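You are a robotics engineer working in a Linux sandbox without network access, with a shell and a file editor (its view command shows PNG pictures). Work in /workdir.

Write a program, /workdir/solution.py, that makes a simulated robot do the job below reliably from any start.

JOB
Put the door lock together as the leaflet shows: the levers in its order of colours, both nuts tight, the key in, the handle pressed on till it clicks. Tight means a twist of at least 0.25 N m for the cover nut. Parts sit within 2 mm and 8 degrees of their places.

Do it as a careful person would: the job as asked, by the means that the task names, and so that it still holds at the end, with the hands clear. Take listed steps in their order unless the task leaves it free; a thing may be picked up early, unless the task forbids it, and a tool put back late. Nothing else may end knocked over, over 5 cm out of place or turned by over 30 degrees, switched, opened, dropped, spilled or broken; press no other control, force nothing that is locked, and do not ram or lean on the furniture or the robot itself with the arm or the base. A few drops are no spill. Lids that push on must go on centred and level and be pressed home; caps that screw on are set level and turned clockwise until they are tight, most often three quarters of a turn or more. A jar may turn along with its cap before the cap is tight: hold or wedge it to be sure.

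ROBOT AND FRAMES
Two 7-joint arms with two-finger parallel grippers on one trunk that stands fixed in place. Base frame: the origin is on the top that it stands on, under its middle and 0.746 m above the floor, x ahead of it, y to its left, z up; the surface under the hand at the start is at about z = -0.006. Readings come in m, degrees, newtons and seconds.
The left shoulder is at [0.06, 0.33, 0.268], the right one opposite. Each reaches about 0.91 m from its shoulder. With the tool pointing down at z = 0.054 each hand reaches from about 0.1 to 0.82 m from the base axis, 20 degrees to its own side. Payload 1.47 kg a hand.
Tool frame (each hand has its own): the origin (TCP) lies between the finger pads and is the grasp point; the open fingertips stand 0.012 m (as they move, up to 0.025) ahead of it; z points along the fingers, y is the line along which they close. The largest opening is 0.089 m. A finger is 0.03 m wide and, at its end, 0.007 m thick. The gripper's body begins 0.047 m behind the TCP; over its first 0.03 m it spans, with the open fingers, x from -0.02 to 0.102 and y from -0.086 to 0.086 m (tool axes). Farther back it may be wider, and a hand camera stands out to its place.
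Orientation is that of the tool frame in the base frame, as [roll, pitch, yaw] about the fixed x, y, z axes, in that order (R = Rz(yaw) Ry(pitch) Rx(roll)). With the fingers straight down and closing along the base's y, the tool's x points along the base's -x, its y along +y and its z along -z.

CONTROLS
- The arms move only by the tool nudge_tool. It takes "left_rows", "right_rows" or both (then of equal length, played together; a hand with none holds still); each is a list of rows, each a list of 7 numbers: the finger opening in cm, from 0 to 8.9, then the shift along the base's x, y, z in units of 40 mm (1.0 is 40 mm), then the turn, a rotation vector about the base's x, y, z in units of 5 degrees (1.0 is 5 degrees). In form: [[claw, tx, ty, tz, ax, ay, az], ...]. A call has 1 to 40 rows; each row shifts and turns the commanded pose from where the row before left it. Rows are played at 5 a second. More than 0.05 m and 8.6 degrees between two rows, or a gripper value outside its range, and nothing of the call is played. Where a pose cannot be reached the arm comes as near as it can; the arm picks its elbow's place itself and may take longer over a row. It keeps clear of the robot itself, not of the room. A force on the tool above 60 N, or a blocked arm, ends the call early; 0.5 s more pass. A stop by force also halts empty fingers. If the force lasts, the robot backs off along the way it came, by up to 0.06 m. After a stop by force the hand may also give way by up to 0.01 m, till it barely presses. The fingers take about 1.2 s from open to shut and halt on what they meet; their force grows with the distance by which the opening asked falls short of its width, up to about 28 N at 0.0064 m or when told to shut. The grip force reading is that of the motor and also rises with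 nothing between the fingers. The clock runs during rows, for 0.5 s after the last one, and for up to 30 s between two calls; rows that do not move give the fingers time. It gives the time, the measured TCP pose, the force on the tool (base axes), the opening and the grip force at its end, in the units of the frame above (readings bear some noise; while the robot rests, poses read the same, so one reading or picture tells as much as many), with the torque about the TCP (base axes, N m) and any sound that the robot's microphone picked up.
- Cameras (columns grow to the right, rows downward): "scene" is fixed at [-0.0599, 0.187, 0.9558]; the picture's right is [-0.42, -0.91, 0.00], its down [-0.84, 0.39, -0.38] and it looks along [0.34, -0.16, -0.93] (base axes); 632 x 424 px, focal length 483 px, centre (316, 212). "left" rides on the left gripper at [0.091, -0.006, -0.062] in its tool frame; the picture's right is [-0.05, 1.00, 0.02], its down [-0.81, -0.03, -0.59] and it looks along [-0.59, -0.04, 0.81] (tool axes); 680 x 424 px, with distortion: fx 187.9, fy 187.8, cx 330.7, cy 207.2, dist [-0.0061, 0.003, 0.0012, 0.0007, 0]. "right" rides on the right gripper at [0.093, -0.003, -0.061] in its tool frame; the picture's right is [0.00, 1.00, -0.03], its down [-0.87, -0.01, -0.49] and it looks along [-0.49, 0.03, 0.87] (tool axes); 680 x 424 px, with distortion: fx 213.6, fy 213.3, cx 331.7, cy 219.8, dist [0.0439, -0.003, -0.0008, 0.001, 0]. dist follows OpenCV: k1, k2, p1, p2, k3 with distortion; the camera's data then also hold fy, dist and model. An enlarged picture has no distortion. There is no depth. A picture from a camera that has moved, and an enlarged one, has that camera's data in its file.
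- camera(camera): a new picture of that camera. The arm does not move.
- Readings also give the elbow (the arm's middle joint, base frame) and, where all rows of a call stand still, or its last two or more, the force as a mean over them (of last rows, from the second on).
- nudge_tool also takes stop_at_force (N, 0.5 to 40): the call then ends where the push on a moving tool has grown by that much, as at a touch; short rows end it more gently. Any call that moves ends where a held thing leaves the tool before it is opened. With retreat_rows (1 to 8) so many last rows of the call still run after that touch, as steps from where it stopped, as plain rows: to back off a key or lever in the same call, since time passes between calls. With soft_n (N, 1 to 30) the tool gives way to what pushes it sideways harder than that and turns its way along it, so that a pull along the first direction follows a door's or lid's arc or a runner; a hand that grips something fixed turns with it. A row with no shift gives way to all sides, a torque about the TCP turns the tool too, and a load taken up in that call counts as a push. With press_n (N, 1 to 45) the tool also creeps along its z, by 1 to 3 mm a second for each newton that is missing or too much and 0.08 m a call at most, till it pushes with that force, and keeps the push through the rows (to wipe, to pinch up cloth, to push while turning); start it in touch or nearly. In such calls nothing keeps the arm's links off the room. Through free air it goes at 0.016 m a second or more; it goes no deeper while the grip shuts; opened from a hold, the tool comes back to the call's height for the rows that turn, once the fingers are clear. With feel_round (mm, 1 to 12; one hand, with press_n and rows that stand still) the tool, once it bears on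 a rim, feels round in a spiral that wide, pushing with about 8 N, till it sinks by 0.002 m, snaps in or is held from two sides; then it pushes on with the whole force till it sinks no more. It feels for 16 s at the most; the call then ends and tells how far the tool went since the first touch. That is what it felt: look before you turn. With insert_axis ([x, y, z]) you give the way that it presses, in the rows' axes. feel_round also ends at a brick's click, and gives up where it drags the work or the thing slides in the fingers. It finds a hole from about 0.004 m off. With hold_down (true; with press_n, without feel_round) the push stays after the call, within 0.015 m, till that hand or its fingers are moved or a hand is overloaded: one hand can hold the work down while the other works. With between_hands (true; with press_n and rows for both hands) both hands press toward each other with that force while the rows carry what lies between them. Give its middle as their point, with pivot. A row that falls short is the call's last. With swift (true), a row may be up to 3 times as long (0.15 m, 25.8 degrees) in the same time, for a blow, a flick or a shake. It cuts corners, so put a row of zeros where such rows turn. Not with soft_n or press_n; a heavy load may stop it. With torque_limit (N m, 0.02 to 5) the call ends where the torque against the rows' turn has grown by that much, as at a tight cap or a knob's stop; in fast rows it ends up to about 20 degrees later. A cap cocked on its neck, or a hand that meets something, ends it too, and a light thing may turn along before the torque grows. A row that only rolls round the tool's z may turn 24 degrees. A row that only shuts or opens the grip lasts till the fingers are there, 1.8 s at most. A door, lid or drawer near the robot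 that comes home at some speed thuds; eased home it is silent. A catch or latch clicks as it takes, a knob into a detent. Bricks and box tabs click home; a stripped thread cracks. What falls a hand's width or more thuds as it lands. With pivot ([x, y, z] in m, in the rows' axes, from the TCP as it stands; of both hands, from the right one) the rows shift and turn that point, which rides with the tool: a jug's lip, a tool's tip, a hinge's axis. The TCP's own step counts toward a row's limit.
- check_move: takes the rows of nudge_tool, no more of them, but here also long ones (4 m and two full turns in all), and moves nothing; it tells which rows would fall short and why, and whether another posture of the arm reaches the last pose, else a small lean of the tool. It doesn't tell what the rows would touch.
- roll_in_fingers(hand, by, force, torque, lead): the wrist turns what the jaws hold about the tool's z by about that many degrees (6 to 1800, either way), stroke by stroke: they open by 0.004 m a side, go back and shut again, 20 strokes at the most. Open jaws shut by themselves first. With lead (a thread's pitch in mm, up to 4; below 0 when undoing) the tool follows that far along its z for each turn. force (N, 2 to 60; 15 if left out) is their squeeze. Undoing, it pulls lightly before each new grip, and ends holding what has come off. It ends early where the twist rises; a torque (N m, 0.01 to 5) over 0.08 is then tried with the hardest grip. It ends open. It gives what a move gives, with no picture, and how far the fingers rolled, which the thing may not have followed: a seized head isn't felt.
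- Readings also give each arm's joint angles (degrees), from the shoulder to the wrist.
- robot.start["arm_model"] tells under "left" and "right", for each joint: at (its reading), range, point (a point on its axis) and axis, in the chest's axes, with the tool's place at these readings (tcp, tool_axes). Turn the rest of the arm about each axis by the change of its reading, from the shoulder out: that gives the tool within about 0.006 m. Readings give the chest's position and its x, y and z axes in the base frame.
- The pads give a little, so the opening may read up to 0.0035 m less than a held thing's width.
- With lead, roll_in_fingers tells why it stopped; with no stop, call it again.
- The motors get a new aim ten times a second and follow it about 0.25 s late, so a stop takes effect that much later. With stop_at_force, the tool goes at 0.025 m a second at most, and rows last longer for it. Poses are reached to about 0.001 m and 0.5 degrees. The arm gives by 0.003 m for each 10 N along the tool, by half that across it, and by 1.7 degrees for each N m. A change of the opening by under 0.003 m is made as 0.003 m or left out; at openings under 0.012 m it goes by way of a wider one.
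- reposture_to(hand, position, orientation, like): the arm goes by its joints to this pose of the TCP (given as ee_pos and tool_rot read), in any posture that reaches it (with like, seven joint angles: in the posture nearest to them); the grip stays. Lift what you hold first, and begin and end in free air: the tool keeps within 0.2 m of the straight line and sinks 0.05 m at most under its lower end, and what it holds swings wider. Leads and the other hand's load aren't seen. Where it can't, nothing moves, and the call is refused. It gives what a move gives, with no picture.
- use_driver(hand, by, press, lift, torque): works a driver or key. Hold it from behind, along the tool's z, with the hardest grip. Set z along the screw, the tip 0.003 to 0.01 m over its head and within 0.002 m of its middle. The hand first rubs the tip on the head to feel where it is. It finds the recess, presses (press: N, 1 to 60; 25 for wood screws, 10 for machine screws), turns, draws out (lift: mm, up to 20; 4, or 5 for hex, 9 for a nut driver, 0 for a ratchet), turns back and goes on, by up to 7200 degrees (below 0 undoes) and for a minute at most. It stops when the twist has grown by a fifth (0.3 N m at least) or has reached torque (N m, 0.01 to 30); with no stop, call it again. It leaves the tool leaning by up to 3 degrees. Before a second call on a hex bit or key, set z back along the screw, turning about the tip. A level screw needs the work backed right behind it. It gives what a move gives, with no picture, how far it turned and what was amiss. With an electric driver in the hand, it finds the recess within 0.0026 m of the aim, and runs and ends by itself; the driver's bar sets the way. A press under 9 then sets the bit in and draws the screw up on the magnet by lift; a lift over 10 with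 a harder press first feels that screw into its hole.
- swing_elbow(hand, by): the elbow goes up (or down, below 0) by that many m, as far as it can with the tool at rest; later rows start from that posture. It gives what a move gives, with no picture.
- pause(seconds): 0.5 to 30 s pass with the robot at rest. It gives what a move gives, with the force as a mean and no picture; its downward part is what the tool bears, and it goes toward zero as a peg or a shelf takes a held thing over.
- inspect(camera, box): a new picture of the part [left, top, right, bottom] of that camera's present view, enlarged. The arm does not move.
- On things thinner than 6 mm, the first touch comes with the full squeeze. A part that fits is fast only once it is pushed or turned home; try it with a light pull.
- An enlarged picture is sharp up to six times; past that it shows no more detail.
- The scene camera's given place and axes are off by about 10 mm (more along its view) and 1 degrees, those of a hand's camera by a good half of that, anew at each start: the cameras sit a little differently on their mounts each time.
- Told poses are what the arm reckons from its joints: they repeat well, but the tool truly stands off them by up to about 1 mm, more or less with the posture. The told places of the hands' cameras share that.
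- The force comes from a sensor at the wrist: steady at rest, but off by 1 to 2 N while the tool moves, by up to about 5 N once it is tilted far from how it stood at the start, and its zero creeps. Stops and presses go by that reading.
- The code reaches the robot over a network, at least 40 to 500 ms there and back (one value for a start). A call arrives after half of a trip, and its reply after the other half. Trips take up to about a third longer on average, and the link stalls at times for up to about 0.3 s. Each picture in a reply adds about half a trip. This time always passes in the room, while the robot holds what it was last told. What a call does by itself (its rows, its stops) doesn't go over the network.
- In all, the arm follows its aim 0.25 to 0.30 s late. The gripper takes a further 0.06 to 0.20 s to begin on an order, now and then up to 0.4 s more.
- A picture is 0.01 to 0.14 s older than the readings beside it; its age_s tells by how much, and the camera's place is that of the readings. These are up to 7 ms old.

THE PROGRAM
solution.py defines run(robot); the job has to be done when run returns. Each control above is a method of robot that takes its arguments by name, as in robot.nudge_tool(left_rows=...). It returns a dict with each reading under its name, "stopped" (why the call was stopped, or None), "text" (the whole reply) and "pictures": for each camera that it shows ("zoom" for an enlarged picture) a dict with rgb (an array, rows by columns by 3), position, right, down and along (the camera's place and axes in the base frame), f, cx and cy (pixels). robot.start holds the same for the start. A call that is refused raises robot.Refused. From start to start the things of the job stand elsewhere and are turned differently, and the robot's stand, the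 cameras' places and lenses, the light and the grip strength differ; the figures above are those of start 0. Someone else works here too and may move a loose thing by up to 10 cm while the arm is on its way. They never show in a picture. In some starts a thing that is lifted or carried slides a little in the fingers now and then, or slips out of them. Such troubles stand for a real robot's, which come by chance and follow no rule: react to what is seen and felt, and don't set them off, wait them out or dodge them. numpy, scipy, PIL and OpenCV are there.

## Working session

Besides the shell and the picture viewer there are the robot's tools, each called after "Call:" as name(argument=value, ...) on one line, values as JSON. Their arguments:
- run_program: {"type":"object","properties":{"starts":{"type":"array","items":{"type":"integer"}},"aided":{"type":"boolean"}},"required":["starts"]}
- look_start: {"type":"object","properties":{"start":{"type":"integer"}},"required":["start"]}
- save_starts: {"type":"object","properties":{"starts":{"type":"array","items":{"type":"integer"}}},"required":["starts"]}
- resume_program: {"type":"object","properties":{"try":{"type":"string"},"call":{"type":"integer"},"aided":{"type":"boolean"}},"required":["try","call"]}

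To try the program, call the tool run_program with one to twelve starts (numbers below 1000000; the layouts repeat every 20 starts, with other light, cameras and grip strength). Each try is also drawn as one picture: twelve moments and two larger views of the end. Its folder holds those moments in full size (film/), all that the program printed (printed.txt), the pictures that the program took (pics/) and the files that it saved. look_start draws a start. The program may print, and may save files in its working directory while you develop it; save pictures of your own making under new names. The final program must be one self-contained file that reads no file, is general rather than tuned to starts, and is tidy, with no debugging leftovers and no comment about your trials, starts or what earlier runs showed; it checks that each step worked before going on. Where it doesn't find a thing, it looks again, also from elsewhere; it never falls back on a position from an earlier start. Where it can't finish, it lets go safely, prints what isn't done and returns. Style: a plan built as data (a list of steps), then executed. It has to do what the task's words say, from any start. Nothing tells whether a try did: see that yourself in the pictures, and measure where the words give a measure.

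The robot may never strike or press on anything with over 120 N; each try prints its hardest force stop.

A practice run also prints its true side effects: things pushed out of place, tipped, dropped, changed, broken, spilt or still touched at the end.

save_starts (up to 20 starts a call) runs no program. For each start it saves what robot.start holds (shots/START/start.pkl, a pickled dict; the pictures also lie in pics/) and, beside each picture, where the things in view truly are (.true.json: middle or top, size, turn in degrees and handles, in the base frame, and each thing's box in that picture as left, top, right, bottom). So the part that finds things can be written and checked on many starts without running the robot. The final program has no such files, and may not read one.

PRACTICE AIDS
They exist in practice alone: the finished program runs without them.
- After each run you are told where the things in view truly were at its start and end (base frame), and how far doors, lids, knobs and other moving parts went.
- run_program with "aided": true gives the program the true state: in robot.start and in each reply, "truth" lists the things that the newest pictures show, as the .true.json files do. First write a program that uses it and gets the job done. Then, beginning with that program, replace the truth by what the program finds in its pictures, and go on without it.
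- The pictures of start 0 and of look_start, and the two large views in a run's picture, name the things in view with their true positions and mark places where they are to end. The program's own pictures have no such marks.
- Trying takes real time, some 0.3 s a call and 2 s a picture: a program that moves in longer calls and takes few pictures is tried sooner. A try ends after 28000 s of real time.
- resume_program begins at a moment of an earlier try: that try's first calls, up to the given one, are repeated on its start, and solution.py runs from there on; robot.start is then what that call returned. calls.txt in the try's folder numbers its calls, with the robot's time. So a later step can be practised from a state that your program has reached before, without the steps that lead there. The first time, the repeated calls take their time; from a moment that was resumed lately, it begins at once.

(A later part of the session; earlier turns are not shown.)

```bash
cd /workdir && cat src/65_*.py
```

```text
# ---------------------------------------------------------------- finding things on the bench

SURVEY_X, SURVEY_HEIGHT = 330.0, 400.0
GLIMPSED, FOUND, CONFIRMED, CERTAIN = 0.3, 0.4, 0.46, 0.62
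LEDGES = 0, 8, 16, 24, 32
STRAY = 320.0


class Defeat(Exception):
    """The job cannot be finished."""


def overhead(x, y, z, yaws=range(0, 360, 30)):
    """Camera poses that look straight down; at yaw 0 the hand is on the camera's left."""
    return [pose(x, y, z, yaw + 180) @ DOWN for yaw in yaws]


def around(point, reach):
    return np.array([(*corner, 0) for corner in rectangle(-reach, reach, -reach, reach)]) + point


class Bench:
    """The two arms, and what is known of the things on the table."""

    def __init__(self, robot):
        self.room, self.size, self.parts, self.views = Room(), 1.0, list_parts(1.0), []
        readings = dict(robot.start)
        left, right = self.arms = [Arm(robot, hand, readings, self.room) for hand in HANDS]
        left.other, right.other = right, left
        centres, radii, _ = arm_spheres(right.hand, right.joints)
        self.room.right = min(self.room.right, (centres[:, 1] - radii).min())

    @property
    def case(self):
        return self.parts["case"]

    @property
    def stand(self):
        return self.parts["stand"]

    @property
    def loose(self):
        return [part for part in self.parts.values() if not part.lost and part.fitted is None]

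    def assembly(self, but=None):
        """The case with what is in it so far, in the case's frame."""
        return sum((part.shape.moved(part.fitted).weighted(0.5) for part in self.parts.values()
                    if part.fitted is not None and part is not but), self.case.shape)

    def surroundings(self, but=None):
        """All things other than one."""
        shapes = [part.shape.moved(part.place) for part in self.loose if part not in (but, self.case)]
        return sum(shapes, self.assembly(but).moved(self.case.place))

    def look_of(self, part):
        return self.assembly() if part is self.case else part.shape

    def berth(self, part):
        return self.stand.place @ pose(*part.berth[:2], part.rest)

    def expected(self, part):
        """Where a part was last, or should wait; None if it may lie anywhere."""
        if part.place is not None:
            return apply(part.place, part.shape.middle)[:2]
        return self.berth(part)[:2, 3] if part.berth else None

    def berthed(self, part):
        """Whether a part waits in its place on the stand."""
        if not part.berth or part.place is None or self.stand.place is None:
            return False
        off = inv(self.berth(part)) @ part.place
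        return norm(off[:2, 3]) < part.berth[2] + 3 and abs(off[2, 3]) < 6 and tilt_of(off) < 15

    def socket(self, part):
        """The hole in the stand or in the lock that a part stands in, if any."""
        holes = (self.berth(part), self.case.place @ part.seat) if part.socketed and tilt_of(part.place) < 15 else ()
        return next((part.nearest(hole, part.place) for hole in holes if norm((hole - part.place)[:3, 3]) < 9), None)

    def vacancies(self, part, grip):
        """Poses in which a gripped part can be laid on the table where it, or one not much smaller, has lain."""
        for yaw in range(0, 360 if grip.spare else part.period or 1, 90):
            T = pose(yaw=yaw) @ part.laid(grip)
            extent = part.shape.moved(T).extent
            for other in self.parts.values():
                gone = other.home is not None and (other is part or other.fitted is not None)
                if gone and np.all((extent - other.shape.extent)[:2] < 32):
                    yield other.home @ T

    def over_case(self, part):
        edges = self.case.shape.edges[:, :2]
        return box_distance(apply(inv(self.case.place) @ part.place, part.shape.middle)[:2], edges.min(0), edges.max(0)) < 0

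    def accept(self, part):
        """Counts a part as fitted if it lies in its seat; tells whether it does."""
        if part.fitted is None and part.seated(inv(self.case.place) @ part.place):
            part.fitted = inv(self.case.place) @ part.place
        return part.fitted is not None

    def note(self, part, place):
        if part is self.stand:
            for other in list(filter(self.berthed, self.parts.values())):
                other.place = place @ inv(part.place) @ other.place
        if part.grips and not part.rest and not part.tried:
            part.home = pose(*apply(place, part.shape.middle)[:2], self.room.table, yaw_of(place))
        part.place, part.lost = place, False

    def visit(self, cameras):
        """Brings the hand that gets there most easily to one of the camera poses."""
        options = [(*self.room.best_posture(arm.hand, camera @ inv(arm.mount)), arm)
                   for camera in cameras for arm in self.arms if arm.part is None]
        options = [(cost + norm(q - arm.joints) / 300, q, arm) for cost, q, arm in options if cost < np.inf]
        for _, q, arm in sorted(options, key=lambda option: option[0])[:4]:
            with contextlib.suppress(Setback):
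                arm.travel(q)
                arm.grip(WIDE_OPEN)
                arm.calibrate()
                return arm
        raise Setback("no camera gets to where it should look")

    def hover(self, point, height):
        """Brings a camera over a point, or else part of the way there from the case."""
        for x, y in np.linspace(point[:2], self.case.place[:2, 3], 5)[:3]:
            with contextlib.suppress(Setback):
                return self.visit(overhead(x, y, self.room.table + height))
        raise Setback("no camera gets to where it should look")

    def sweep(self, x, y, yaws):
        """Pictures of a strip across the table, if a camera gets over it."""
        with contextlib.suppress(Setback):
            arm = self.visit(overhead(x, y, SURVEY_HEIGHT, yaws))
            for across, along in itertools.product(((-340, 20), (-20, 340)), ((-300, -50), (-70, 180))):
                tile = [(*corner, SURVEY_HEIGHT) for corner in rectangle(*across, *along)]
                self.views.append(arm.look(apply(arm.tool @ arm.mount, tile), 1.0))

    def close_chart(self, point, reach, cell, views):
        """A chart of the table round a point; fresh pictures of it are added to the views."""
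        point = np.r_[point[:2], self.room.table + 20]
        arm = self.hover(point, 300)
        views += [arm.look(around(corner, 0.6 * reach), 1.0) for corner in around(point, reach / 2)]
        return Chart(views, point - reach, point + reach, cell)

    def may_lie(self, part, points):
        """Which points a part may lie at: not far off, not on its twin, nor on other things unless it was disturbed."""
        sheet, *corners = self.room.blocks["leaflet"]
        free = (self.room.distance(points) > -60) & (box_distance(apply(inv(sheet), points), *corners) > 3)
        if self.expected(part) is not None:
            free &= norm(points[..., :2] - self.expected(part)) < STRAY
        for other in self.parts.values():
            twin = not part.colour and np.array_equal(other.shape.edges, part.shape.edges)
            if other is not part and not other.lost and (twin or other.fitted is None and not part.disturbed):
                place = other.place if other.fitted is None else self.case.place @ other.fitted
                edges = other.shape.edges[:, :2]
                free &= box_distance(apply(inv(place), points)[..., :2], edges.min(0), edges.max(0)) > 2
        return free

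    def sightings(self, part, chart, count=6):
        """What looks like a part on a chart, the likeliest first. One that was disturbed may have fallen anyhow."""
        found = []
        if part.berth and not self.stand.lost:
            berth = self.berth(part)
            found += chart.candidates(part.shape, berth[2, 3], yaw_of(berth) + np.array([-45, 45]), count + 2,
                                      lambda points: norm(points - berth[:3, 3]) < part.berth[2])
        rests = [(UP, height) for height in {0, part.rest} if not part.berth]
        if part.disturbed and part.grips:
            rests = itertools.product(part.attitudes, LEDGES)
        for attitude, height in rests:
            shape, yaws = self.look_of(part).moved(attitude), (0, 360 if abs(attitude[2, 2]) < 0.9 else part.period)
            found += [replace(f, pose=f.pose @ attitude) for f in chart.candidates(
                shape, self.room.table + height, yaws, count, lambda points: self.may_lie(part, points))]
        return sorted(found, key=lambda f: -f.score)

    def find(self, part, chart):
        for found in self.sightings(part, chart):
            if found.score > FOUND and part.colour_fits(found.pose, chart.views):
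                return self.note(part, found.pose)

    def examine(self, part, point):
        """Looks at a point from three sides, and gives the best fit of a part there, level or askew."""
        shape, views, fits = self.look_of(part), [], []
        reach, wobble = norm(shape.extent) / 2 + 8, part.wobble
        for spot in disc(65, *point[:2], 3):
            views.append(self.hover(spot, 235).look(around(point, reach), 1.0))
        for view in views:
            fits += self.sightings(part, Chart([view], point - reach, point + reach, reach / 60), 1)[:4]
        fits = sorted((match(shape, f.pose, views, (3, 3, 4, wobble, wobble, 4)) for f in fits), key=lambda f: -f.score)
        if part.disturbed and part.grips:
            for level in {round(tilt_of(f.pose) / 90): f for f in fits[::-1]}.values():
                askew = match(shape, level.pose, views, (3, 3, 4, 8, 8, 4), (0, 0, 6, 16, 16, 0))
                fits.append(replace(askew, score=askew.score - 0.06))
        best = max(fits, key=lambda f: f.score * (apply(f.pose, shape.surface())[:, 2].min() > self.room.table - 3))
        return best if part.colour_fits(best.pose, views) else Fit(best.pose)

    def seek(self, part):
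        """Looks for a lost part, round where it is expected or else all over the bench."""
        def promise(found):
            return found.score - norm(apply(found.pose, part.shape.middle)[:2] - spot) / 1500

        last, views, examined, best = self.expected(part), [], [], Fit(None)
        if last is None:
            spots = [(x, self.case.place[1, 3] + y) for y in (-130, 130, 400, -400) for x in (440, 190)]
        else:
            spots = [last, *disc(130, *last, 5)]
        for spot in spots:
            with contextlib.suppress(Setback):
                chart, limit = self.close_chart(spot, 180, 1.0, views), len(examined) + 3
                for found in sorted(self.sightings(part, chart), key=promise, reverse=True):
                    point = apply(found.pose, part.shape.middle)
                    likely = found.score > GLIMPSED and part.colour_fits(found.pose, views)
                    new = all(norm((point - other)[:2]) > 12 for other in examined)
                    if likely and new and len(examined) < limit and best.score < CERTAIN:
                        examined.append(point)
                        best = max(best, self.examine(part, point), key=lambda f: f.score)
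            if best.score > CONFIRMED:
                self.note(part, best.pose)
                return self.fence()
            part.disturbed = True
        raise Defeat(f"the {part.name} is nowhere to be found")

    def fence(self):
        """Keeps the arms from whatever stands to the left of this job's things, and from the wall to their right."""
        left = max(apply(part.place, part.shape.middle)[1] for part in self.parts.values() if not part.lost)
        sheet, low, high = UNSEEN_LEAFLET
        self.room.blocks["other leaflet"] = sheet, low, (-left - 70, *high[1:])
        self.room.blocks["other job"] = pose(), (130, left + 70, -50), (700, 1200, self.room.table + CLUTTER)


def find_case(bench):
    """Finds the case; seen from several heights, it tells the parts' size and the table's height."""
    room, shape = bench.room, draw_case()
    shift = len(bench.views)
    for y, yaw in ((250, 180), (20, 0), (-190, 0)):
        bench.sweep(SURVEY_X - shift, y - 2 * shift, [yaw])
    chart = Chart(bench.views, (10, -800), (640, 540), 2.5)
    rough = chart.candidates(shape, room.table, height_slack=6, stretch=0.03)[0]
    if rough.score < GLIMPSED:
        raise Setback("the case is not to be found")
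    x, y, room.table = rough.pose[:3, 3]
    room.right = min(room.right, y - 100)
    lows = [pose(x, y, room.table + 85, yaw) @ pose(-15) @ DOWN for yaw in range(0, 360, 30)]
    cost, q, arm, low = min(((*room.best_posture(arm.hand, pose(z=120) @ low, low), arm, low)
                             for arm in bench.arms for low in lows), key=lambda option: option[0])
    if cost == np.inf:
        raise Setback("the case is out of reach")
    arm.travel(q)
    arm.calibrate()
    found, eyes, rays = rough, [], []
    for height in (120, 80, 40, 0):
        arm.move(pose(z=height) @ low)
        view = arm.look(apply(rough.pose, shape.sample(200)))
        for reach in (6, 3):
            found = match(shape.scaled(rough.size), found.pose, [view], (4, 4, 4, 0.5, 0.5, 2), (8, 8, 8, 0, 0, 0),
                          reach=reach, sure=0.6)
        if found.score < CONFIRMED:
            raise Setback("the case is not where it was seen")
        eyes.append(view.camera[:3, 3])
        rays.append(found.pose[:3, 3] - eyes[-1])
    spread = rays - np.mean(rays, axis=0)
    stretch = -np.sum(spread * eyes) / np.sum(spread ** 2)
    if (eyes + stretch * np.array(rays)).std(0).max() > 1.5:
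        raise Setback("the case moved while it was measured")
    x, y, room.table = eyes[-1] + stretch * rays[-1]
    bench.size = stretch * rough.size
    bench.parts = list_parts(bench.size)
    bench.note(bench.case, pose(x, y, room.table, yaw_of(found.pose)))
    arm.rise()
    if y < -100:
        bench.sweep(SURVEY_X, room.right + 60, [0])


def find_leaflet(bench, y):
    """Looks for the leaflet from in front of it; gives the arm that looks, and the sheet's pose and size."""
    arm = bench.visit([pose(320, y, 380, -90) @ rotation(0, 48) @ DOWN @ pose(yaw=roll)
                       for roll in (0, 30, 150, 180, 210, 330)])
    views = [arm.look(apply(arm.tool @ arm.mount, around((x, 0, 400), 200)), 1.0) for x in (-160, 160)]
    chart, room, fits = Chart(bench.views + views, (400, y - 400), (760, y + 400), 2.5), bench.room, []
    for size in np.arange(0.8, 1.2, 0.02):
        sheet = draw_leaflet().scaled(size)
        for guess in chart.search(Shape(sheet.edges[sheet.edges[:, 2] < 175 * size]), room.table, (-120, -60), 2):
            found = fit(sheet, guess, views, (4, 4, 1, 0.3, 0.3, 2), 8, 0.01)
            fits.append(replace(found, size=size * found.size))
    best = max(fits, key=lambda found: found.score * min(found.seen, 500))
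    if best.score < 0.62:
        raise Setback("the leaflet is not to be found")
    sheet = best.pose @ LEAFLET_SLOPE
    room.blocks["leaflet"] = sheet, best.size * np.array([-222, 0, -300]), best.size * np.array([222, 322, 0])
    room.back = apply(sheet, (0, 322 * best.size, 0))[0] + 20
    return arm, sheet, best.size


def read_leaflet(bench):
    """Reads the order of the levers' colours from the leaflet's panels, from as many places as it takes."""
    order = [None] * len(LEVERS)
    for shift in (0, 60, -60, 150, -150):
        with contextlib.suppress(Setback):
            arm, sheet, size = find_leaflet(bench, bench.case.place[1, 3] + shift)
            for k, label in enumerate(LEAFLET_LABELS):
                patch = apply(sheet, size * np.vstack([around((*label, 0), reach) for reach in (0.5, 1, 1.5, 2, 2.5)]))
                order[k] = colour_of(arm.look(patch).colours(patch)) or order[k]
            if set(order) == set(LEVER_HUES):
                for name, colour in zip(LEVERS, order):
                    bench.parts[name].colour = colour
                return
    raise Defeat("the leaflet's colours cannot be read")


def find_parts(bench):
    y = bench.case.place[1, 3]
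    chart = Chart(bench.views, (10, y - 520), (640, y + 520))
    for part in bench.parts.values():
        if part.lost and not part.berth:
            bench.find(part, chart)
    bench.fence()
    bench.room.right = min(bench.room.right, bench.surroundings().edges[:, 1].min() - 130)
    if bench.stand.lost:
        bench.seek(bench.stand)
    chart = bench.close_chart(apply(bench.stand.place, (0, 10, 0)), 125, 0.7, [])
    for part in bench.parts.values():
        if part is bench.stand or part.berth:
            bench.find(part, chart)
        if part.lost:
            bench.seek(part)
```

```bash
cd /workdir && cat src/70_*.py
```

```text
# ---------------------------------------------------------------- choosing a grip

WRIST_COSTS = {1: 0, -1: 16}
DETOUR_COST = 40
NO_WAY = np.inf, None, None


def cheapest(options):
    return min(options, key=lambda option: option[0], default=NO_WAY)


def approach(bench, arm, part, place, grip, wrist=1):
    """The cheapest way for an arm to hold a part at a place: cost, the part's pose, and the posture over it.

    The hand comes from above. The fingers should have room, the camera should see part and case, and what has been
    tried should be varied.
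    """
    poses = [T for T in part.alike(place) if tilt_of(T @ grip.frame) < 70 and grip.lowest(T) > bench.room.table - 3]
    if not poses:
        return NO_WAY
    things = bench.surroundings(part)
    points, options = things.surface(), []
    own_room = leeway(grip.tool, grip.width + 8, part.shape.surface()) if grip.sunk else np.inf
    case = apply(pose(z=-30) @ bench.case.place, bench.case.shape.sample(100))
    for T in poses:
        low, sample = T @ grip.tool, apply(T, part.shape.sample(20))
        high = pose(z=bench.room.table + HOVER + 5 - sample[:, 2].min()) @ low
        cost, q = bench.room.best_posture(arm.hand, high, low, wrist)
        if cost < np.inf:
            room, eye = min(leeway(low, grip.width + 5, points), own_room), (low @ arm.mount)[:3, 3]
            cost += 3 * np.exp(-room / 2) + 30 * max(-room, 0) + 60 * abs(low[2, 1])
            cost += 10 * things.hides(sample, eye, 20).mean()
            cost += 250 * max(part.shape.moved(T).hides(case, eye).mean() - 0.8, 0)
            cost += 10 * sum((low[:3, 1] @ tool[:3, 1]) ** 2 for tool in part.tried if norm((low - tool)[:3, 3]) < 30) ** 2
            options.append((cost, T, q))
    return cheapest(options)


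def to_seat(bench, arm, part, grip, wrist=1):
    """The approach to a part's seat."""
    seat = pose(z=part.drop) @ bench.case.place @ part.seat
    cost, place, q = NO_WAY if grip.spare else approach(bench, arm, part, seat, grip, wrist)
    if cost < np.inf and grip.sunk and leeway(place @ grip.tool, grip.width + 5, bench.surroundings(part).surface()) < 1:
        return NO_WAY
    return cost, place, q


def to_vacancy(bench, arm, part, grip, wrist=1):
    """The approach to a vacant place where a part can be gripped anew, if possible away from where it was."""
    def option(place):
        cost, T, q = approach(bench, arm, part, place, grip, wrist)
        near = norm(apply(place, part.shape.middle)[:2] - bench.expected(part)) < 20
        return cost + DETOUR_COST * (1 + 10 * near), T, q

    return cheapest(map(option, bench.vacancies(part, grip)))


def onward(bench, arm, part, grip, wrist=1):
    """What it costs to get a held part on: to its seat, into the other hand, or else to a vacant place."""
    cost = 0 if grip.spare and any(part.takeovers(grip)) else to_seat(bench, arm, part, grip, wrist)[0]
    return cost if cost < DETOUR_COST else min(cost, to_vacancy(bench, arm, part, grip, wrist)[0])


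def choose(bench, part):
    """The arm and the grip that suit both where the part lies and where it goes; the tool leans only if it must."""
    best = NO_WAY
    for wrist, grip, arm in itertools.product(WRIST_COSTS, part.leaning_grips, bench.arms):
        penalty = WRIST_COSTS[wrist] + grip.cost + DETOUR_COST * grip.spare
        if penalty < best[0]:
            cost, place, q = approach(bench, arm, part, part.place, grip, wrist)
            if penalty + cost < best[0]:
                best = cheapest([best, (penalty + cost + onward(bench, arm, part, grip, q[5]), arm, grip, place, q)])
    if best[0] == np.inf:
        part.lost = True
        raise Setback(f"no hand can bring the {part.name} to its seat")
    return best[1:]


# ---------------------------------------------------------------- measuring from close by

def measure(arm, name, shape, guess, slack, spread, **options):
    view = arm.look(apply(guess, shape.sample(200)), 1.25)
    found = match(shape, guess, [view], slack, spread, **options)
    if found.score < FOUND:
        raise Setback(f"the {name} is not where it should be")
    return found.pose


def screens(bench, arm, part, place):
    """What may hide a part at a place from an arm's camera, in the part's frame."""
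    shape = bench.surroundings(part)
    if arm.part:
        shape += arm.part.shape.moved(arm.tool @ arm.held)
    return shape.weighted(0).moved(inv(place))


def measure_loose(bench, arm, part, spread=6):
    """Looks where a thing lies; if it is not there, it counts as lost."""
    guess = part.place if part.grips else pose(*part.place[:2, 3], bench.room.table, yaw_of(part.place))
    shape = Shape(bench.look_of(part).edges, part.shape.solids) + screens(bench, arm, part, guess)
    slack = 2.5, 2.5, 0.05 if part.coiled else 0.7, part.wobble, part.wobble, 2.5
    turn = np.degrees(spread / norm(shape.sample(50) - shape.middle).max()) if part.period else 0
    part.lost = True
    bench.note(part, measure(arm, part.name, shape, guess, slack, (spread, spread, 0, 0, 0, min(turn, 12)),
                             sure=0.72 if part.grips else 0.5))


def measure_socketed(bench, arm, part, socket):
    """Looks how a part stands in a socket, where it can only lean and turn."""
    part.place[:3, 3], part.lost = socket[:3, 3], True
    shape = part.shape + screens(bench, arm, part, part.place)
    bench.note(part, measure(arm, part.name, shape, part.place, (0.6, 0.6, 0.4, 3, 3, 4), (0, 0, 0, 5, 5, 8),
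                             frame=pose(*socket[:3, 3])))


def measure_waiting(bench, arm, part, spread):
    """Looks where a part is to be taken from."""
    if bench.berthed(part):
        measure_loose(bench, arm, bench.stand)
    if bench.socket(part) is None:
        measure_loose(bench, arm, part, spread)
    else:
        measure_socketed(bench, arm, part, bench.socket(part))


def measure_held(bench, arm):
    """Looks how the part sits in the fingers. A spring's coils may show anywhere along it, so they don't tell that."""
    part, frame = arm.part, arm.hold.frame
    if not arm.holding:
        raise Setback(f"the {part.name} is not in the fingers")
    view = arm.look(apply(arm.tool @ arm.held, part.shape.sample(200)), 1.3)
    guess, slack = view.tool @ arm.held, (1.5, 3 if part.coiled else 0.3, 0.5, 0.5, 1.5, 1.0)
    shape = part.shape + bench.surroundings(part).weighted(0).moved(inv(guess))
    found = match(shape, guess, [view], slack, (4, 0, 0, 0, 8, 6), guess @ frame, 3)
    if found.seen and found.score < FOUND:
        put_back(arm)
        raise Setback(f"the {part.name} sits askew in the fingers")
    offset = inv(guess @ frame) @ found.pose @ frame
    offset[1, 3] *= not part.coiled
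    arm.held = arm.held @ frame @ offset @ inv(frame)


def measure_fitted(bench, arm, part, guess, slack=(1.5, 1.5, 0.3), spread=(0,) * 6):
    """Looks how a part sits in the case; its pose is in the case's frame."""
    guess = bench.case.place @ guess
    shape = part.shape + screens(bench, arm, part, guess)
    return inv(bench.case.place) @ measure(arm, part.name, shape, guess, (*slack, part.wobble, part.wobble, 3), spread)


# ---------------------------------------------------------------- handling the parts

def lift(arm, tare):
    """Lifts the held part clear, also of an arm's base, unless something that it is caught in comes up with it."""
    part, start = arm.part, arm.aim
    way = min(from_base(apply(start @ arm.held, part.shape.sample(200))), key=norm)
    aside = unit(way) * max(BASE_ROOM - norm(way), 0)
    arm.move(pose(*aside, 6) @ start, pose(*aside, 45) @ start, step=8)
    if arm.weigh() - tare > part.weight + 0.8:
        arm.creep(start, 5, 3)
        release(arm)
        raise Setback(f"the {part.name} is caught")
    arm.rise()


def release(arm):
    """Opens the fingers and draws them back; the part counts as lost until it has been seen again."""
    part = arm.part
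    part.place, part.lost, arm.part = arm.tool @ arm.held, True, None
    arm.grip(min(max(arm.hold.width, arm.gap) + 5, WIDE_OPEN))
    arm.rise()


def put_back(arm):
    """Sets the held part down in the place that is kept for it."""
    posture, tool = arm.source
    arm.rise()
    arm.travel(posture)
    if not arm.creep(pose(z=12) @ tool, 5, 5):
        arm.creep(pose(z=-1) @ tool, 3)
    release(arm)


def close_on(arm, part, grip, held):
    """Shuts the fingers; tells whether they hold the part."""
    arm.grip(grip.width - 3 if part.coiled else 0)
    arm.part, arm.hold, arm.held, arm.rebuffs = part, grip, held, 0
    return arm.holding and arm.gap < grip.width + 3


def grasp(bench, part):
    """Takes hold of a part, and straightens it if it is in a socket; gives the arm and what it weighed before."""
    arm, grip, part.place, q = choose(bench, part)
    arm.travel(q)
    arm.calibrate()
    measure_waiting(bench, arm, part, 6)
    points = (bench.surroundings(part) + part.shape.moved(part.place)).surface()
    arm.grip(max(grip.width + np.arange(5, 12, 2),
                 key=lambda gap: gap / 5 + min(leeway(part.place @ grip.tool, gap, points), 3)))
    (below, above), part.tried = part.span(grip), (*part.tried, part.place @ grip.tool)
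    if arm.creep(part.place @ grip.raised(above + 15), 6, 5):
        raise Setback(f"the hand met something over the {part.name}")
    measure_waiting(bench, arm, part, 3)
    tool, tare, part.disturbed = part.place @ grip.tool, arm.weigh(), True
    if not arm.creep(part.place @ grip.raised(above + 3), 5, 4):
        if below < 1.4 and tilt_of(part.place @ grip.frame) < 3 and not bench.over_case(part):
            arm.creep(pose(z=-3) @ tool, 3, 0.6)
        else:
            arm.creep(tool, 5, 3)
    tool, shortfall = skirting(tool), (arm.tool - tool)[2, 3]
    if shortfall > 2.5:
        part.lost = len(part.tried) > 1
        raise Setback(f"the fingers met something beside the {part.name}")
    if not close_on(arm, part, grip, inv(pose(z=shortfall) @ tool) @ part.place):
        release(arm)
        raise Setback(f"the fingers missed the {part.name}")
    if bench.socket(part) is not None:
        arm.move(pose(z=1.5) @ bench.socket(part) @ inv(arm.held), turn=3)
    arm.source = q, arm.aim
    return arm, tare


def pick(bench, part):
    arm, tare = grasp(bench, part)
    lift(arm, tare)
    measure_held(bench, arm)
    return arm


def entrance(bench, arm, part, seat):
    """The pose in which a part starts on its way in, by the case and by the part that it goes onto."""
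    measure_loose(bench, arm, bench.case)
    T = pose(z=part.entry - seat[2, 3]) @ seat
    if part.mate:
        mate = bench.parts[part.mate]
        mate.fitted = measure_fitted(bench, arm, mate, mate.fitted)
        T = mate.fitted @ inv(mate.nearest(mate.seat, mate.fitted)) @ T
    return bench.case.place @ pose(*T[:2, 3], part.entry, yaw_of(T))


def offer(bench, arm, part):
    """Brings the held part just over its entry; gives its seat in the case's frame."""
    cost, place, q = to_seat(bench, arm, part, arm.hold, arm.joints[5])
    detour, vacancy, posture = to_vacancy(bench, arm, part, arm.hold, arm.joints[5]) if cost > DETOUR_COST else NO_WAY
    if detour < cost:
        arm.source = posture, vacancy @ inv(arm.held)
    if detour < cost or cost == np.inf or arm.rebuffs > 2:
        put_back(arm)
        raise Setback(f"the {part.name} has to be gripped anew")
    seat = inv(pose(z=part.drop) @ bench.case.place) @ place
    arm.travel(q)
    for height in (15, 3):
        measure_held(bench, arm)
        arm.move(pose(z=height) @ entrance(bench, arm, part, seat) @ inv(arm.held))
    return seat


def lead_in(bench, arm, part, seat):
    """Lowers the held part into its seat, feeling round for it if it bears on a rim."""
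    def height():
        return (inv(bench.case.place @ seat) @ arm.tool @ arm.held)[2, 3] - part.drop

    arm.clicked = arm.other.clicked = False
    tare = arm.weigh()
    if arm.lower(height() + 2) and height() > 3.5:
        measure_held(bench, arm)
        if tilt_of(arm.tool @ arm.held) < 2.5:
            arm.press(5, feel_round=3)
            measure_held(bench, arm)
        if height() > 3:
            arm.rebuffs += 1
            arm.lift_off()
            lift(arm, tare - part.weight)
            raise Setback(f"the {part.name} does not go in")
    if not arm.holding:
        raise Setback(f"the {part.name} is not in the fingers")


def square_up(bench, arm, seat):
    """Turns the held part, and what it is keyed to, to the heading of its seat."""
    place = arm.aim @ arm.held
    turn = yaw_of(inv(place) @ bench.case.place @ seat)
    if abs(turn) > 1.5:
        arm.move(pose(z=0.5) @ place @ pose(yaw=turn) @ inv(arm.held), turn=2)


def let_go(bench, arm, part, seat):
    """Opens the fingers, and looks whether the part stays in its seat."""
    release(arm)
    try:
        part.fitted = seat
        measure_loose(bench, arm, bench.case)
        if part.socketed:
            measure_socketed(bench, arm, part, bench.case.place @ seat)
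        else:
            bench.note(part, bench.case.place @ measure_fitted(bench, arm, part, seat, spread=(3, 3, 0, 0, 0, 8)))
    finally:
        part.fitted, bench.case.lost = None, False
    if not bench.accept(part):
        raise Setback(f"the {part.name} does not sit right")


def set_in(bench, part):
    """Brings a part to its seat, from wherever it is by now."""
    arm = next((arm for arm in bench.arms if arm.part is part), None)
    for thing in (bench.case, bench.stand, part):
        if thing.lost:
            bench.seek(thing)
    if arm or not bench.accept(part):
        arm = arm or pick(bench, part)
        if arm.hold.spare:
            arm = hand_over(bench, arm)
        seat = offer(bench, arm, part)
        lead_in(bench, arm, part, seat)
        if part.mate and part.period:
            square_up(bench, arm, seat)
        let_go(bench, arm, part, seat)


def straighten(bench, part):
    """Stands a part upright if it leans in its socket."""
    for _ in range(2):
        set_in(bench, part)
        if tilt_of(part.fitted) > 2:
            seat, part.fitted = part.nearest(part.seat, part.fitted), None
            arm, _ = grasp(bench, part)
            arm.lower(4, 2, 0.6)
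            let_go(bench, arm, part, seat)


def touch(bench, part, pushes):
    """Brings shut fingertips down on a part in the lock; the nearer arm is the stiffer. Gives arm and seated pose."""
    set_in(bench, part)
    place, options = bench.case.place @ part.seat, []
    for arm, push in itertools.product(bench.arms, pushes):
        cost, T, q = approach(bench, arm, part, place, push)
        options.append((cost + (norm(place[:3, 3] - SHOULDER[arm.hand]) / 250) ** 2, q, arm, T @ push.tool))
    cost, q, arm, tool = min(options, key=lambda option: option[0])
    if cost == np.inf:
        raise Defeat(f"no hand gets to the {part.name}")
    tool = inv(bench.case.place) @ tool
    arm.travel(q)
    arm.calibrate()
    arm.grip(40)
    arm.move(pose(z=25) @ bench.case.place @ tool)
    measure_loose(bench, arm, bench.case)
    arm.grip(0)
    arm.move(pose(z=12) @ bench.case.place @ tool)
    if not arm.lower(16, 3):
        part.fitted, part.lost = None, True
        raise Setback(f"the {part.name} is not under the fingers")
    return arm, bench.case.place @ tool


def tuck_in(bench, spring):
    """Pushes the spring down into its pocket, where the fingers that brought it have no room."""
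    arm, home = touch(bench, spring, grips((0, 0, SPRING_RADIUS * bench.size), 0, 90))
    for force in (6, 12):
        if arm.tool[2, 3] > home[2, 3] + 0.8:
            arm.press(force, 8)
    seated = arm.tool[2, 3] < home[2, 3] + 2
    arm.rise()
    spring.fitted, spring.lost = spring.seat if seated else None, not seated
    if not seated:
        raise Setback("the spring does not go down")


def press_home(bench, handle):
    """Presses the handle down till it clicks, on its bend and near the spindle's line so that it does not jam."""
    for x in (7, 2, 10):
        arm, _ = touch(bench, handle, grips((x, 0, HANDLE_TOP * bench.size), 0, 0, 180))
        for force in (15, 30, 45):
            arm.press(force, 15)
            if arm.clicked or arm.other.clicked:
                break
        arm.rise()
        if arm.clicked or arm.other.clicked:
            return
    raise Setback("the handle does not click")
```

```bash
cd /workdir && cat src/72_*.py src/75_*.py src/80_*.py
```

```text
# ---------------------------------------------------------------- working with both hands

MEETING = 320.0, 0.0, 190.0
STAND_OFF = 70.0


@dataclass
class Stance:
    """An arm at work: its tool's pose, the posture from which it comes in, and the room that it takes."""
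    arm: Arm
    tool: np.ndarray
    outside: np.ndarray
    strain: float
    spheres: tuple


def stances(bench, arm, tools, up=50, back=25, roll=0):
    """The stances for those of the tool poses that the arm can come to, from so far up and back, and roll in."""
    for tool in tools:
        strain, outside = bench.room.best_posture(arm.hand, pose(z=up) @ tool @ pose(z=-back), tool)
        if strain < np.inf:
            rolls = np.outer(np.arange(0, roll + 1, 30) - roll / 2, np.eye(7)[6])
            sweep = nearest_posture(arm.hand, tool, outside) + rolls
            centres, radii, links = arm_spheres(arm.hand, sweep)
            spheres = centres[:, links < 8].reshape(-1, 3), np.tile(radii[links < 8], len(sweep))
            yield Stance(arm, tool, outside, strain + bench.room.strain(arm.hand, sweep).mean(), spheres)


def teams(ones, others):
    """The pairs of stances that keep clear of each other, each with its cost."""
    for one, other in itertools.product(ones, others):
        gap = sphere_gap(*one.spheres, *other.spheres)
        if gap > 12:
            yield one.strain + other.strain + 30 * np.exp(-gap / 20), one, other


def choose_meeting(bench, arm):
    """The cheapest way to pass the held part to the other hand: cost, the two stances, and the new grip."""
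    best, other = NO_WAY, arm.other
    for grip in arm.part.takeovers(arm.hold):
        cost = grip.cost + onward(bench, other, arm.part, grip) if grip.cost + 10 < best[0] else np.inf
        if cost < best[0]:
            given, taken = (pose(*-grip.frame[:3, 3]) @ tool for tool in (inv(arm.held), grip.tool))
            turn, _ = Rotation.align_vectors(SHOULDER[other.hand] - SHOULDER[arm.hand], (given - taken)[:3, 2])
            for yaw, roll in itertools.product((-30, 0, 30), range(0, 360, 30)):
                T = pose(*MEETING, yaw) @ rotation(1, roll) @ twist((0, 0, 0, *turn.as_rotvec(degrees=True)))
                for strain, giver, taker in teams(stances(bench, arm, [T @ given], 0, STAND_OFF),
                                                  stances(bench, other, [T @ taken], 0, STAND_OFF)):
                    best = cheapest([best, (cost + strain, (giver, taker), grip)])
    return best


def take_over(arm, grip):
    """Looks at the part in the other hand while coming closer, and takes it; then the empty hand draws back."""
    giver, idle, views = arm.other, arm, []
    part, place = giver.part, giver.tool @ giver.held
    try:
        for back in (STAND_OFF, 30, 12):
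            if arm.creep(place @ grip.tool @ pose(z=-back), 6, 5):
                raise Setback("the hands have met")
            views.append(arm.look(apply(place, part.shape.sample(200)), 1.3))
        place = match(part.shape, place, views, (1, 1, 1, 0.5, 0.5, 0.5), reach=3).pose
        arm.creep(place @ grip.tool @ pose(z=0.5), 5, 3)
        if not close_on(arm, part, grip, inv(arm.tool) @ place):
            raise Setback(f"the fingers missed the {part.name}")
        idle = giver
    finally:
        idle.part = None
        idle.grip((grip if idle is arm else giver.hold).width + 10)
        idle.move(idle.aim @ pose(z=-20), idle.aim @ pose(z=-STAND_OFF), step=10)


def hand_over(bench, arm):
    """Passes a part from a spare grip to the other hand, if there is a way; gives the arm that then holds it."""
    cost, team, grip = choose_meeting(bench, arm)
    if cost == np.inf:
        return arm
    (giver, taker), other = team, arm.other
    arm.travel(giver.outside)
    other.calibrate()
    other.grip(grip.width + 10)
    arm.move(giver.tool)
    measure_held(bench, arm)
    other.go(taker.outside)
    take_over(other, grip)
    for way in (to_seat, to_vacancy):
        cost, place, q = way(bench, other, other.part, grip)
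        if cost < np.inf:
            other.source = q, place @ inv(other.held)
    return other
# ---------------------------------------------------------------- tightening a nut

TIGHT = 0.25
STROKE = 90


def pressing_tools(bench, nut):
    """Poses in which shut fingers, leaning away from the nut, hover over a corner of the cover."""
    points = bench.surroundings().surface()
    points = points[points[:, 2] > bench.room.table + LID + 3]
    body = list(itertools.product((-20, 102), (-45, 45), (-47, -100)))
    for corner in np.array(rectangle(-58, 58, -36, 36)):
        away = corner - nut.seat[:2, 3]
        for swing, lean, roll in itertools.product((-60, -30, 0, 30, 60), (20, 35, 50), range(0, 360, 30)):
            tool = (bench.case.place @ pose(*corner, LID + 16, np.degrees(np.arctan2(away[1], away[0])) + swing)
                    @ rotation(1, lean) @ DOWN @ pose(z=-fingertip(0), yaw=roll))
            if norm(away) > 60 and apply(tool, body)[:, 2].min() > bench.room.table + 42:
                if leeway(pose(z=-12) @ tool, 0, points) > 10:
                    yield tool


def choose_stances(bench, nut):
    """The stances of the arm that turns the nut and of the one that keeps the lock from turning."""
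    home = bench.case.place @ pose(z=-THREAD) @ nut.seat
    turning, pressing = [T @ nut.grips[0].tool for T in nut.alike(home)], list(pressing_tools(bench, nut))
    options = [team for arm in bench.arms
               for team in teams(stances(bench, arm, turning, roll=STROKE), stances(bench, arm.other, pressing))]
    for _, turner, holder in sorted(options, key=lambda option: option[0])[:30]:
        hand = holder.arm.hand
        if route(bench.room, hand, HOME[hand], holder.outside, BARE_HAND, turner.spheres):
            return turner, holder
    raise Setback(f"there is no room for both hands at the {nut.name}")


@contextlib.contextmanager
def taking(stance):
    """The arm comes to its stance, and leaves it by the way it came whatever happens there."""
    arm = stance.arm
    arm.go(stance.outside)
    outside, opening = arm.aim, arm.opening
    try:
        yield
    finally:
        arm.grip(opening)
        arm.lift_off()
        arm.move(outside)


def hold_down(arm, tool):
    """Presses on the cover with shut fingers; the push lasts until that hand moves again."""
    arm.move(pose(z=15) @ tool, tool, step=12)
    if not arm.lower(22, 4, 1.5):
        raise Setback("the cover is not under the fingers")
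    arm.press(25, 8, hold_down=True)


def stroke(arm, nut, torque, turn=15.0):
    """Turns the nut by one stroke at most, and goes back open; tells whether the twist rose to the torque."""
    start, opening = arm.aim, arm.opening
    arm.grip(0)
    if arm.gap < nut.grips[0].width - 4:
        raise Setback(f"the {nut.name} is not between the fingers")
    reply = arm.move(start @ pose(yaw=STROKE), turn=turn, torque_limit=torque)
    arm.grip(opening)
    arm.move(start, turn=8 if reply["stopped"] else 15)
    return "torque" in (reply["stopped"] or "")


def nut_height(bench, arm, nut):
    """Looks how far the nut still stands over the cover."""
    measure_loose(bench, arm, bench.case)
    guess = pose(*nut.seat[:2, 3], nut.fitted[2, 3])
    nut.fitted = measure_fitted(bench, arm, nut, guess, (0.2, 0.2, 2), (0, 0, 3, 0, 0, 0))
    return nut.fitted[2, 3] - LID * bench.size


def run_down(bench, arm, nut, tool):
    """Turns the nut until it bears on the cover, and on until the pads slip. The tool's pose is in the case's frame."""
    snug = False
    for _ in range(12):
        if nut_height(bench, arm, nut) < THREAD / 2 and snug:
            for _ in range(4):
                stroke(arm, nut, 2 * TIGHT, 8)
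            if any(stroke(arm, nut, TIGHT) for _ in range(3)):
                return
        arm.move(bench.case.place @ tool @ pose(yaw=-STROKE / 2))
        snug = any(stroke(arm, nut, TIGHT) for _ in range(360 // STROKE))
    raise Setback(f"the {nut.name} does not come tight")


def tighten(bench, nut):
    """One hand holds the lock down while the other turns the nut."""
    set_in(bench, nut)
    turner, holder = choose_stances(bench, nut)
    arm, to_case = turner.arm, inv(bench.case.place)
    arm.other.park()
    arm.other.grip(0)
    arm.calibrate()
    arm.grip(nut.grips[0].width + 10)
    with taking(turner):
        for over in (26, 0):
            nut_height(bench, arm, nut)
            arm.move(pose(z=over) @ bench.case.place @ to_case @ turner.tool, step=12)
        with taking(holder):
            hold_down(holder.arm, bench.case.place @ to_case @ holder.tool)
            run_down(bench, arm, nut, to_case @ turner.tool)
    measure_loose(bench, arm, bench.case)
# ---------------------------------------------------------------- the plan

@dataclass
class Step:
    text: str
    action: callable
    part: str = None


def stand_clear(bench):
    for arm in sorted(bench.arms, key=lambda arm: -norm(arm.joints - HOME[arm.hand])):
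        arm.park()


PLAN = [
    Step("find the case", find_case),
    Step("read the leaflet", read_leaflet),
    Step("find the parts", find_parts),
    Step("put the latch bolt in", set_in, "latch bolt"),
    Step("put the follower in", set_in, "follower"),
    Step("put the spring in", set_in, "spring"),
    Step("tuck the spring down", tuck_in, "spring"),
    Step("put the dead bolt in", set_in, "dead bolt"),
    *(Step(f"put the {lever} in", set_in, lever) for lever in LEVERS),
    Step("put the spacer on", set_in, "spacer"),
    Step("put the cover on", set_in, "cover"),
    Step("put the first nut on", set_in, "first nut"),
    Step("tighten the first nut", tighten, "first nut"),
    Step("put the second nut on", set_in, "second nut"),
    Step("tighten the second nut", tighten, "second nut"),
    Step("put the key in", set_in, "key"),
    Step("stand the key upright", straighten, "key"),
    Step("put the spindle in", set_in, "spindle"),
    Step("put the rose on", set_in, "rose"),
    Step("put the handle on", set_in, "handle"),
    Step("press the handle home", press_home, "handle"),
    Step("bring the hands clear", stand_clear),
]
ATTEMPTS = 14


def back_off(bench):
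    """Lifts the hands after a setback; a part that has left the fingers counts as lost below them."""
    for arm in bench.arms:
        with contextlib.suppress(Setback):
            if arm.part and not arm.holding:
                release(arm)
            arm.rise()


def persist(bench, step):
    """Does a step, trying afresh after each setback."""
    for _ in range(ATTEMPTS):
        try:
            return step.action(bench, bench.parts[step.part]) if step.part else step.action(bench)
        except Setback as setback:
            print(f"Setback: {setback}.")
            back_off(bench)
    raise Defeat(f"{ATTEMPTS} attempts to {step.text} failed")


def give_up(bench):
    for arm in bench.arms:
        with contextlib.suppress(Setback):
            if arm.part:
                put_back(arm)
    back_off(bench)
    with contextlib.suppress(Setback):
        stand_clear(bench)


def execute(bench, plan):
    for k, step in enumerate(plan):
        try:
            persist(bench, step)
        except Defeat as defeat:
            give_up(bench)
            print(f"Stopped: {defeat}. Not done: {', '.join(step.text for step in plan[k:])}.")
            return
    print("The lock is together.")


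def run(robot):
    execute(Bench(robot), PLAN)
```

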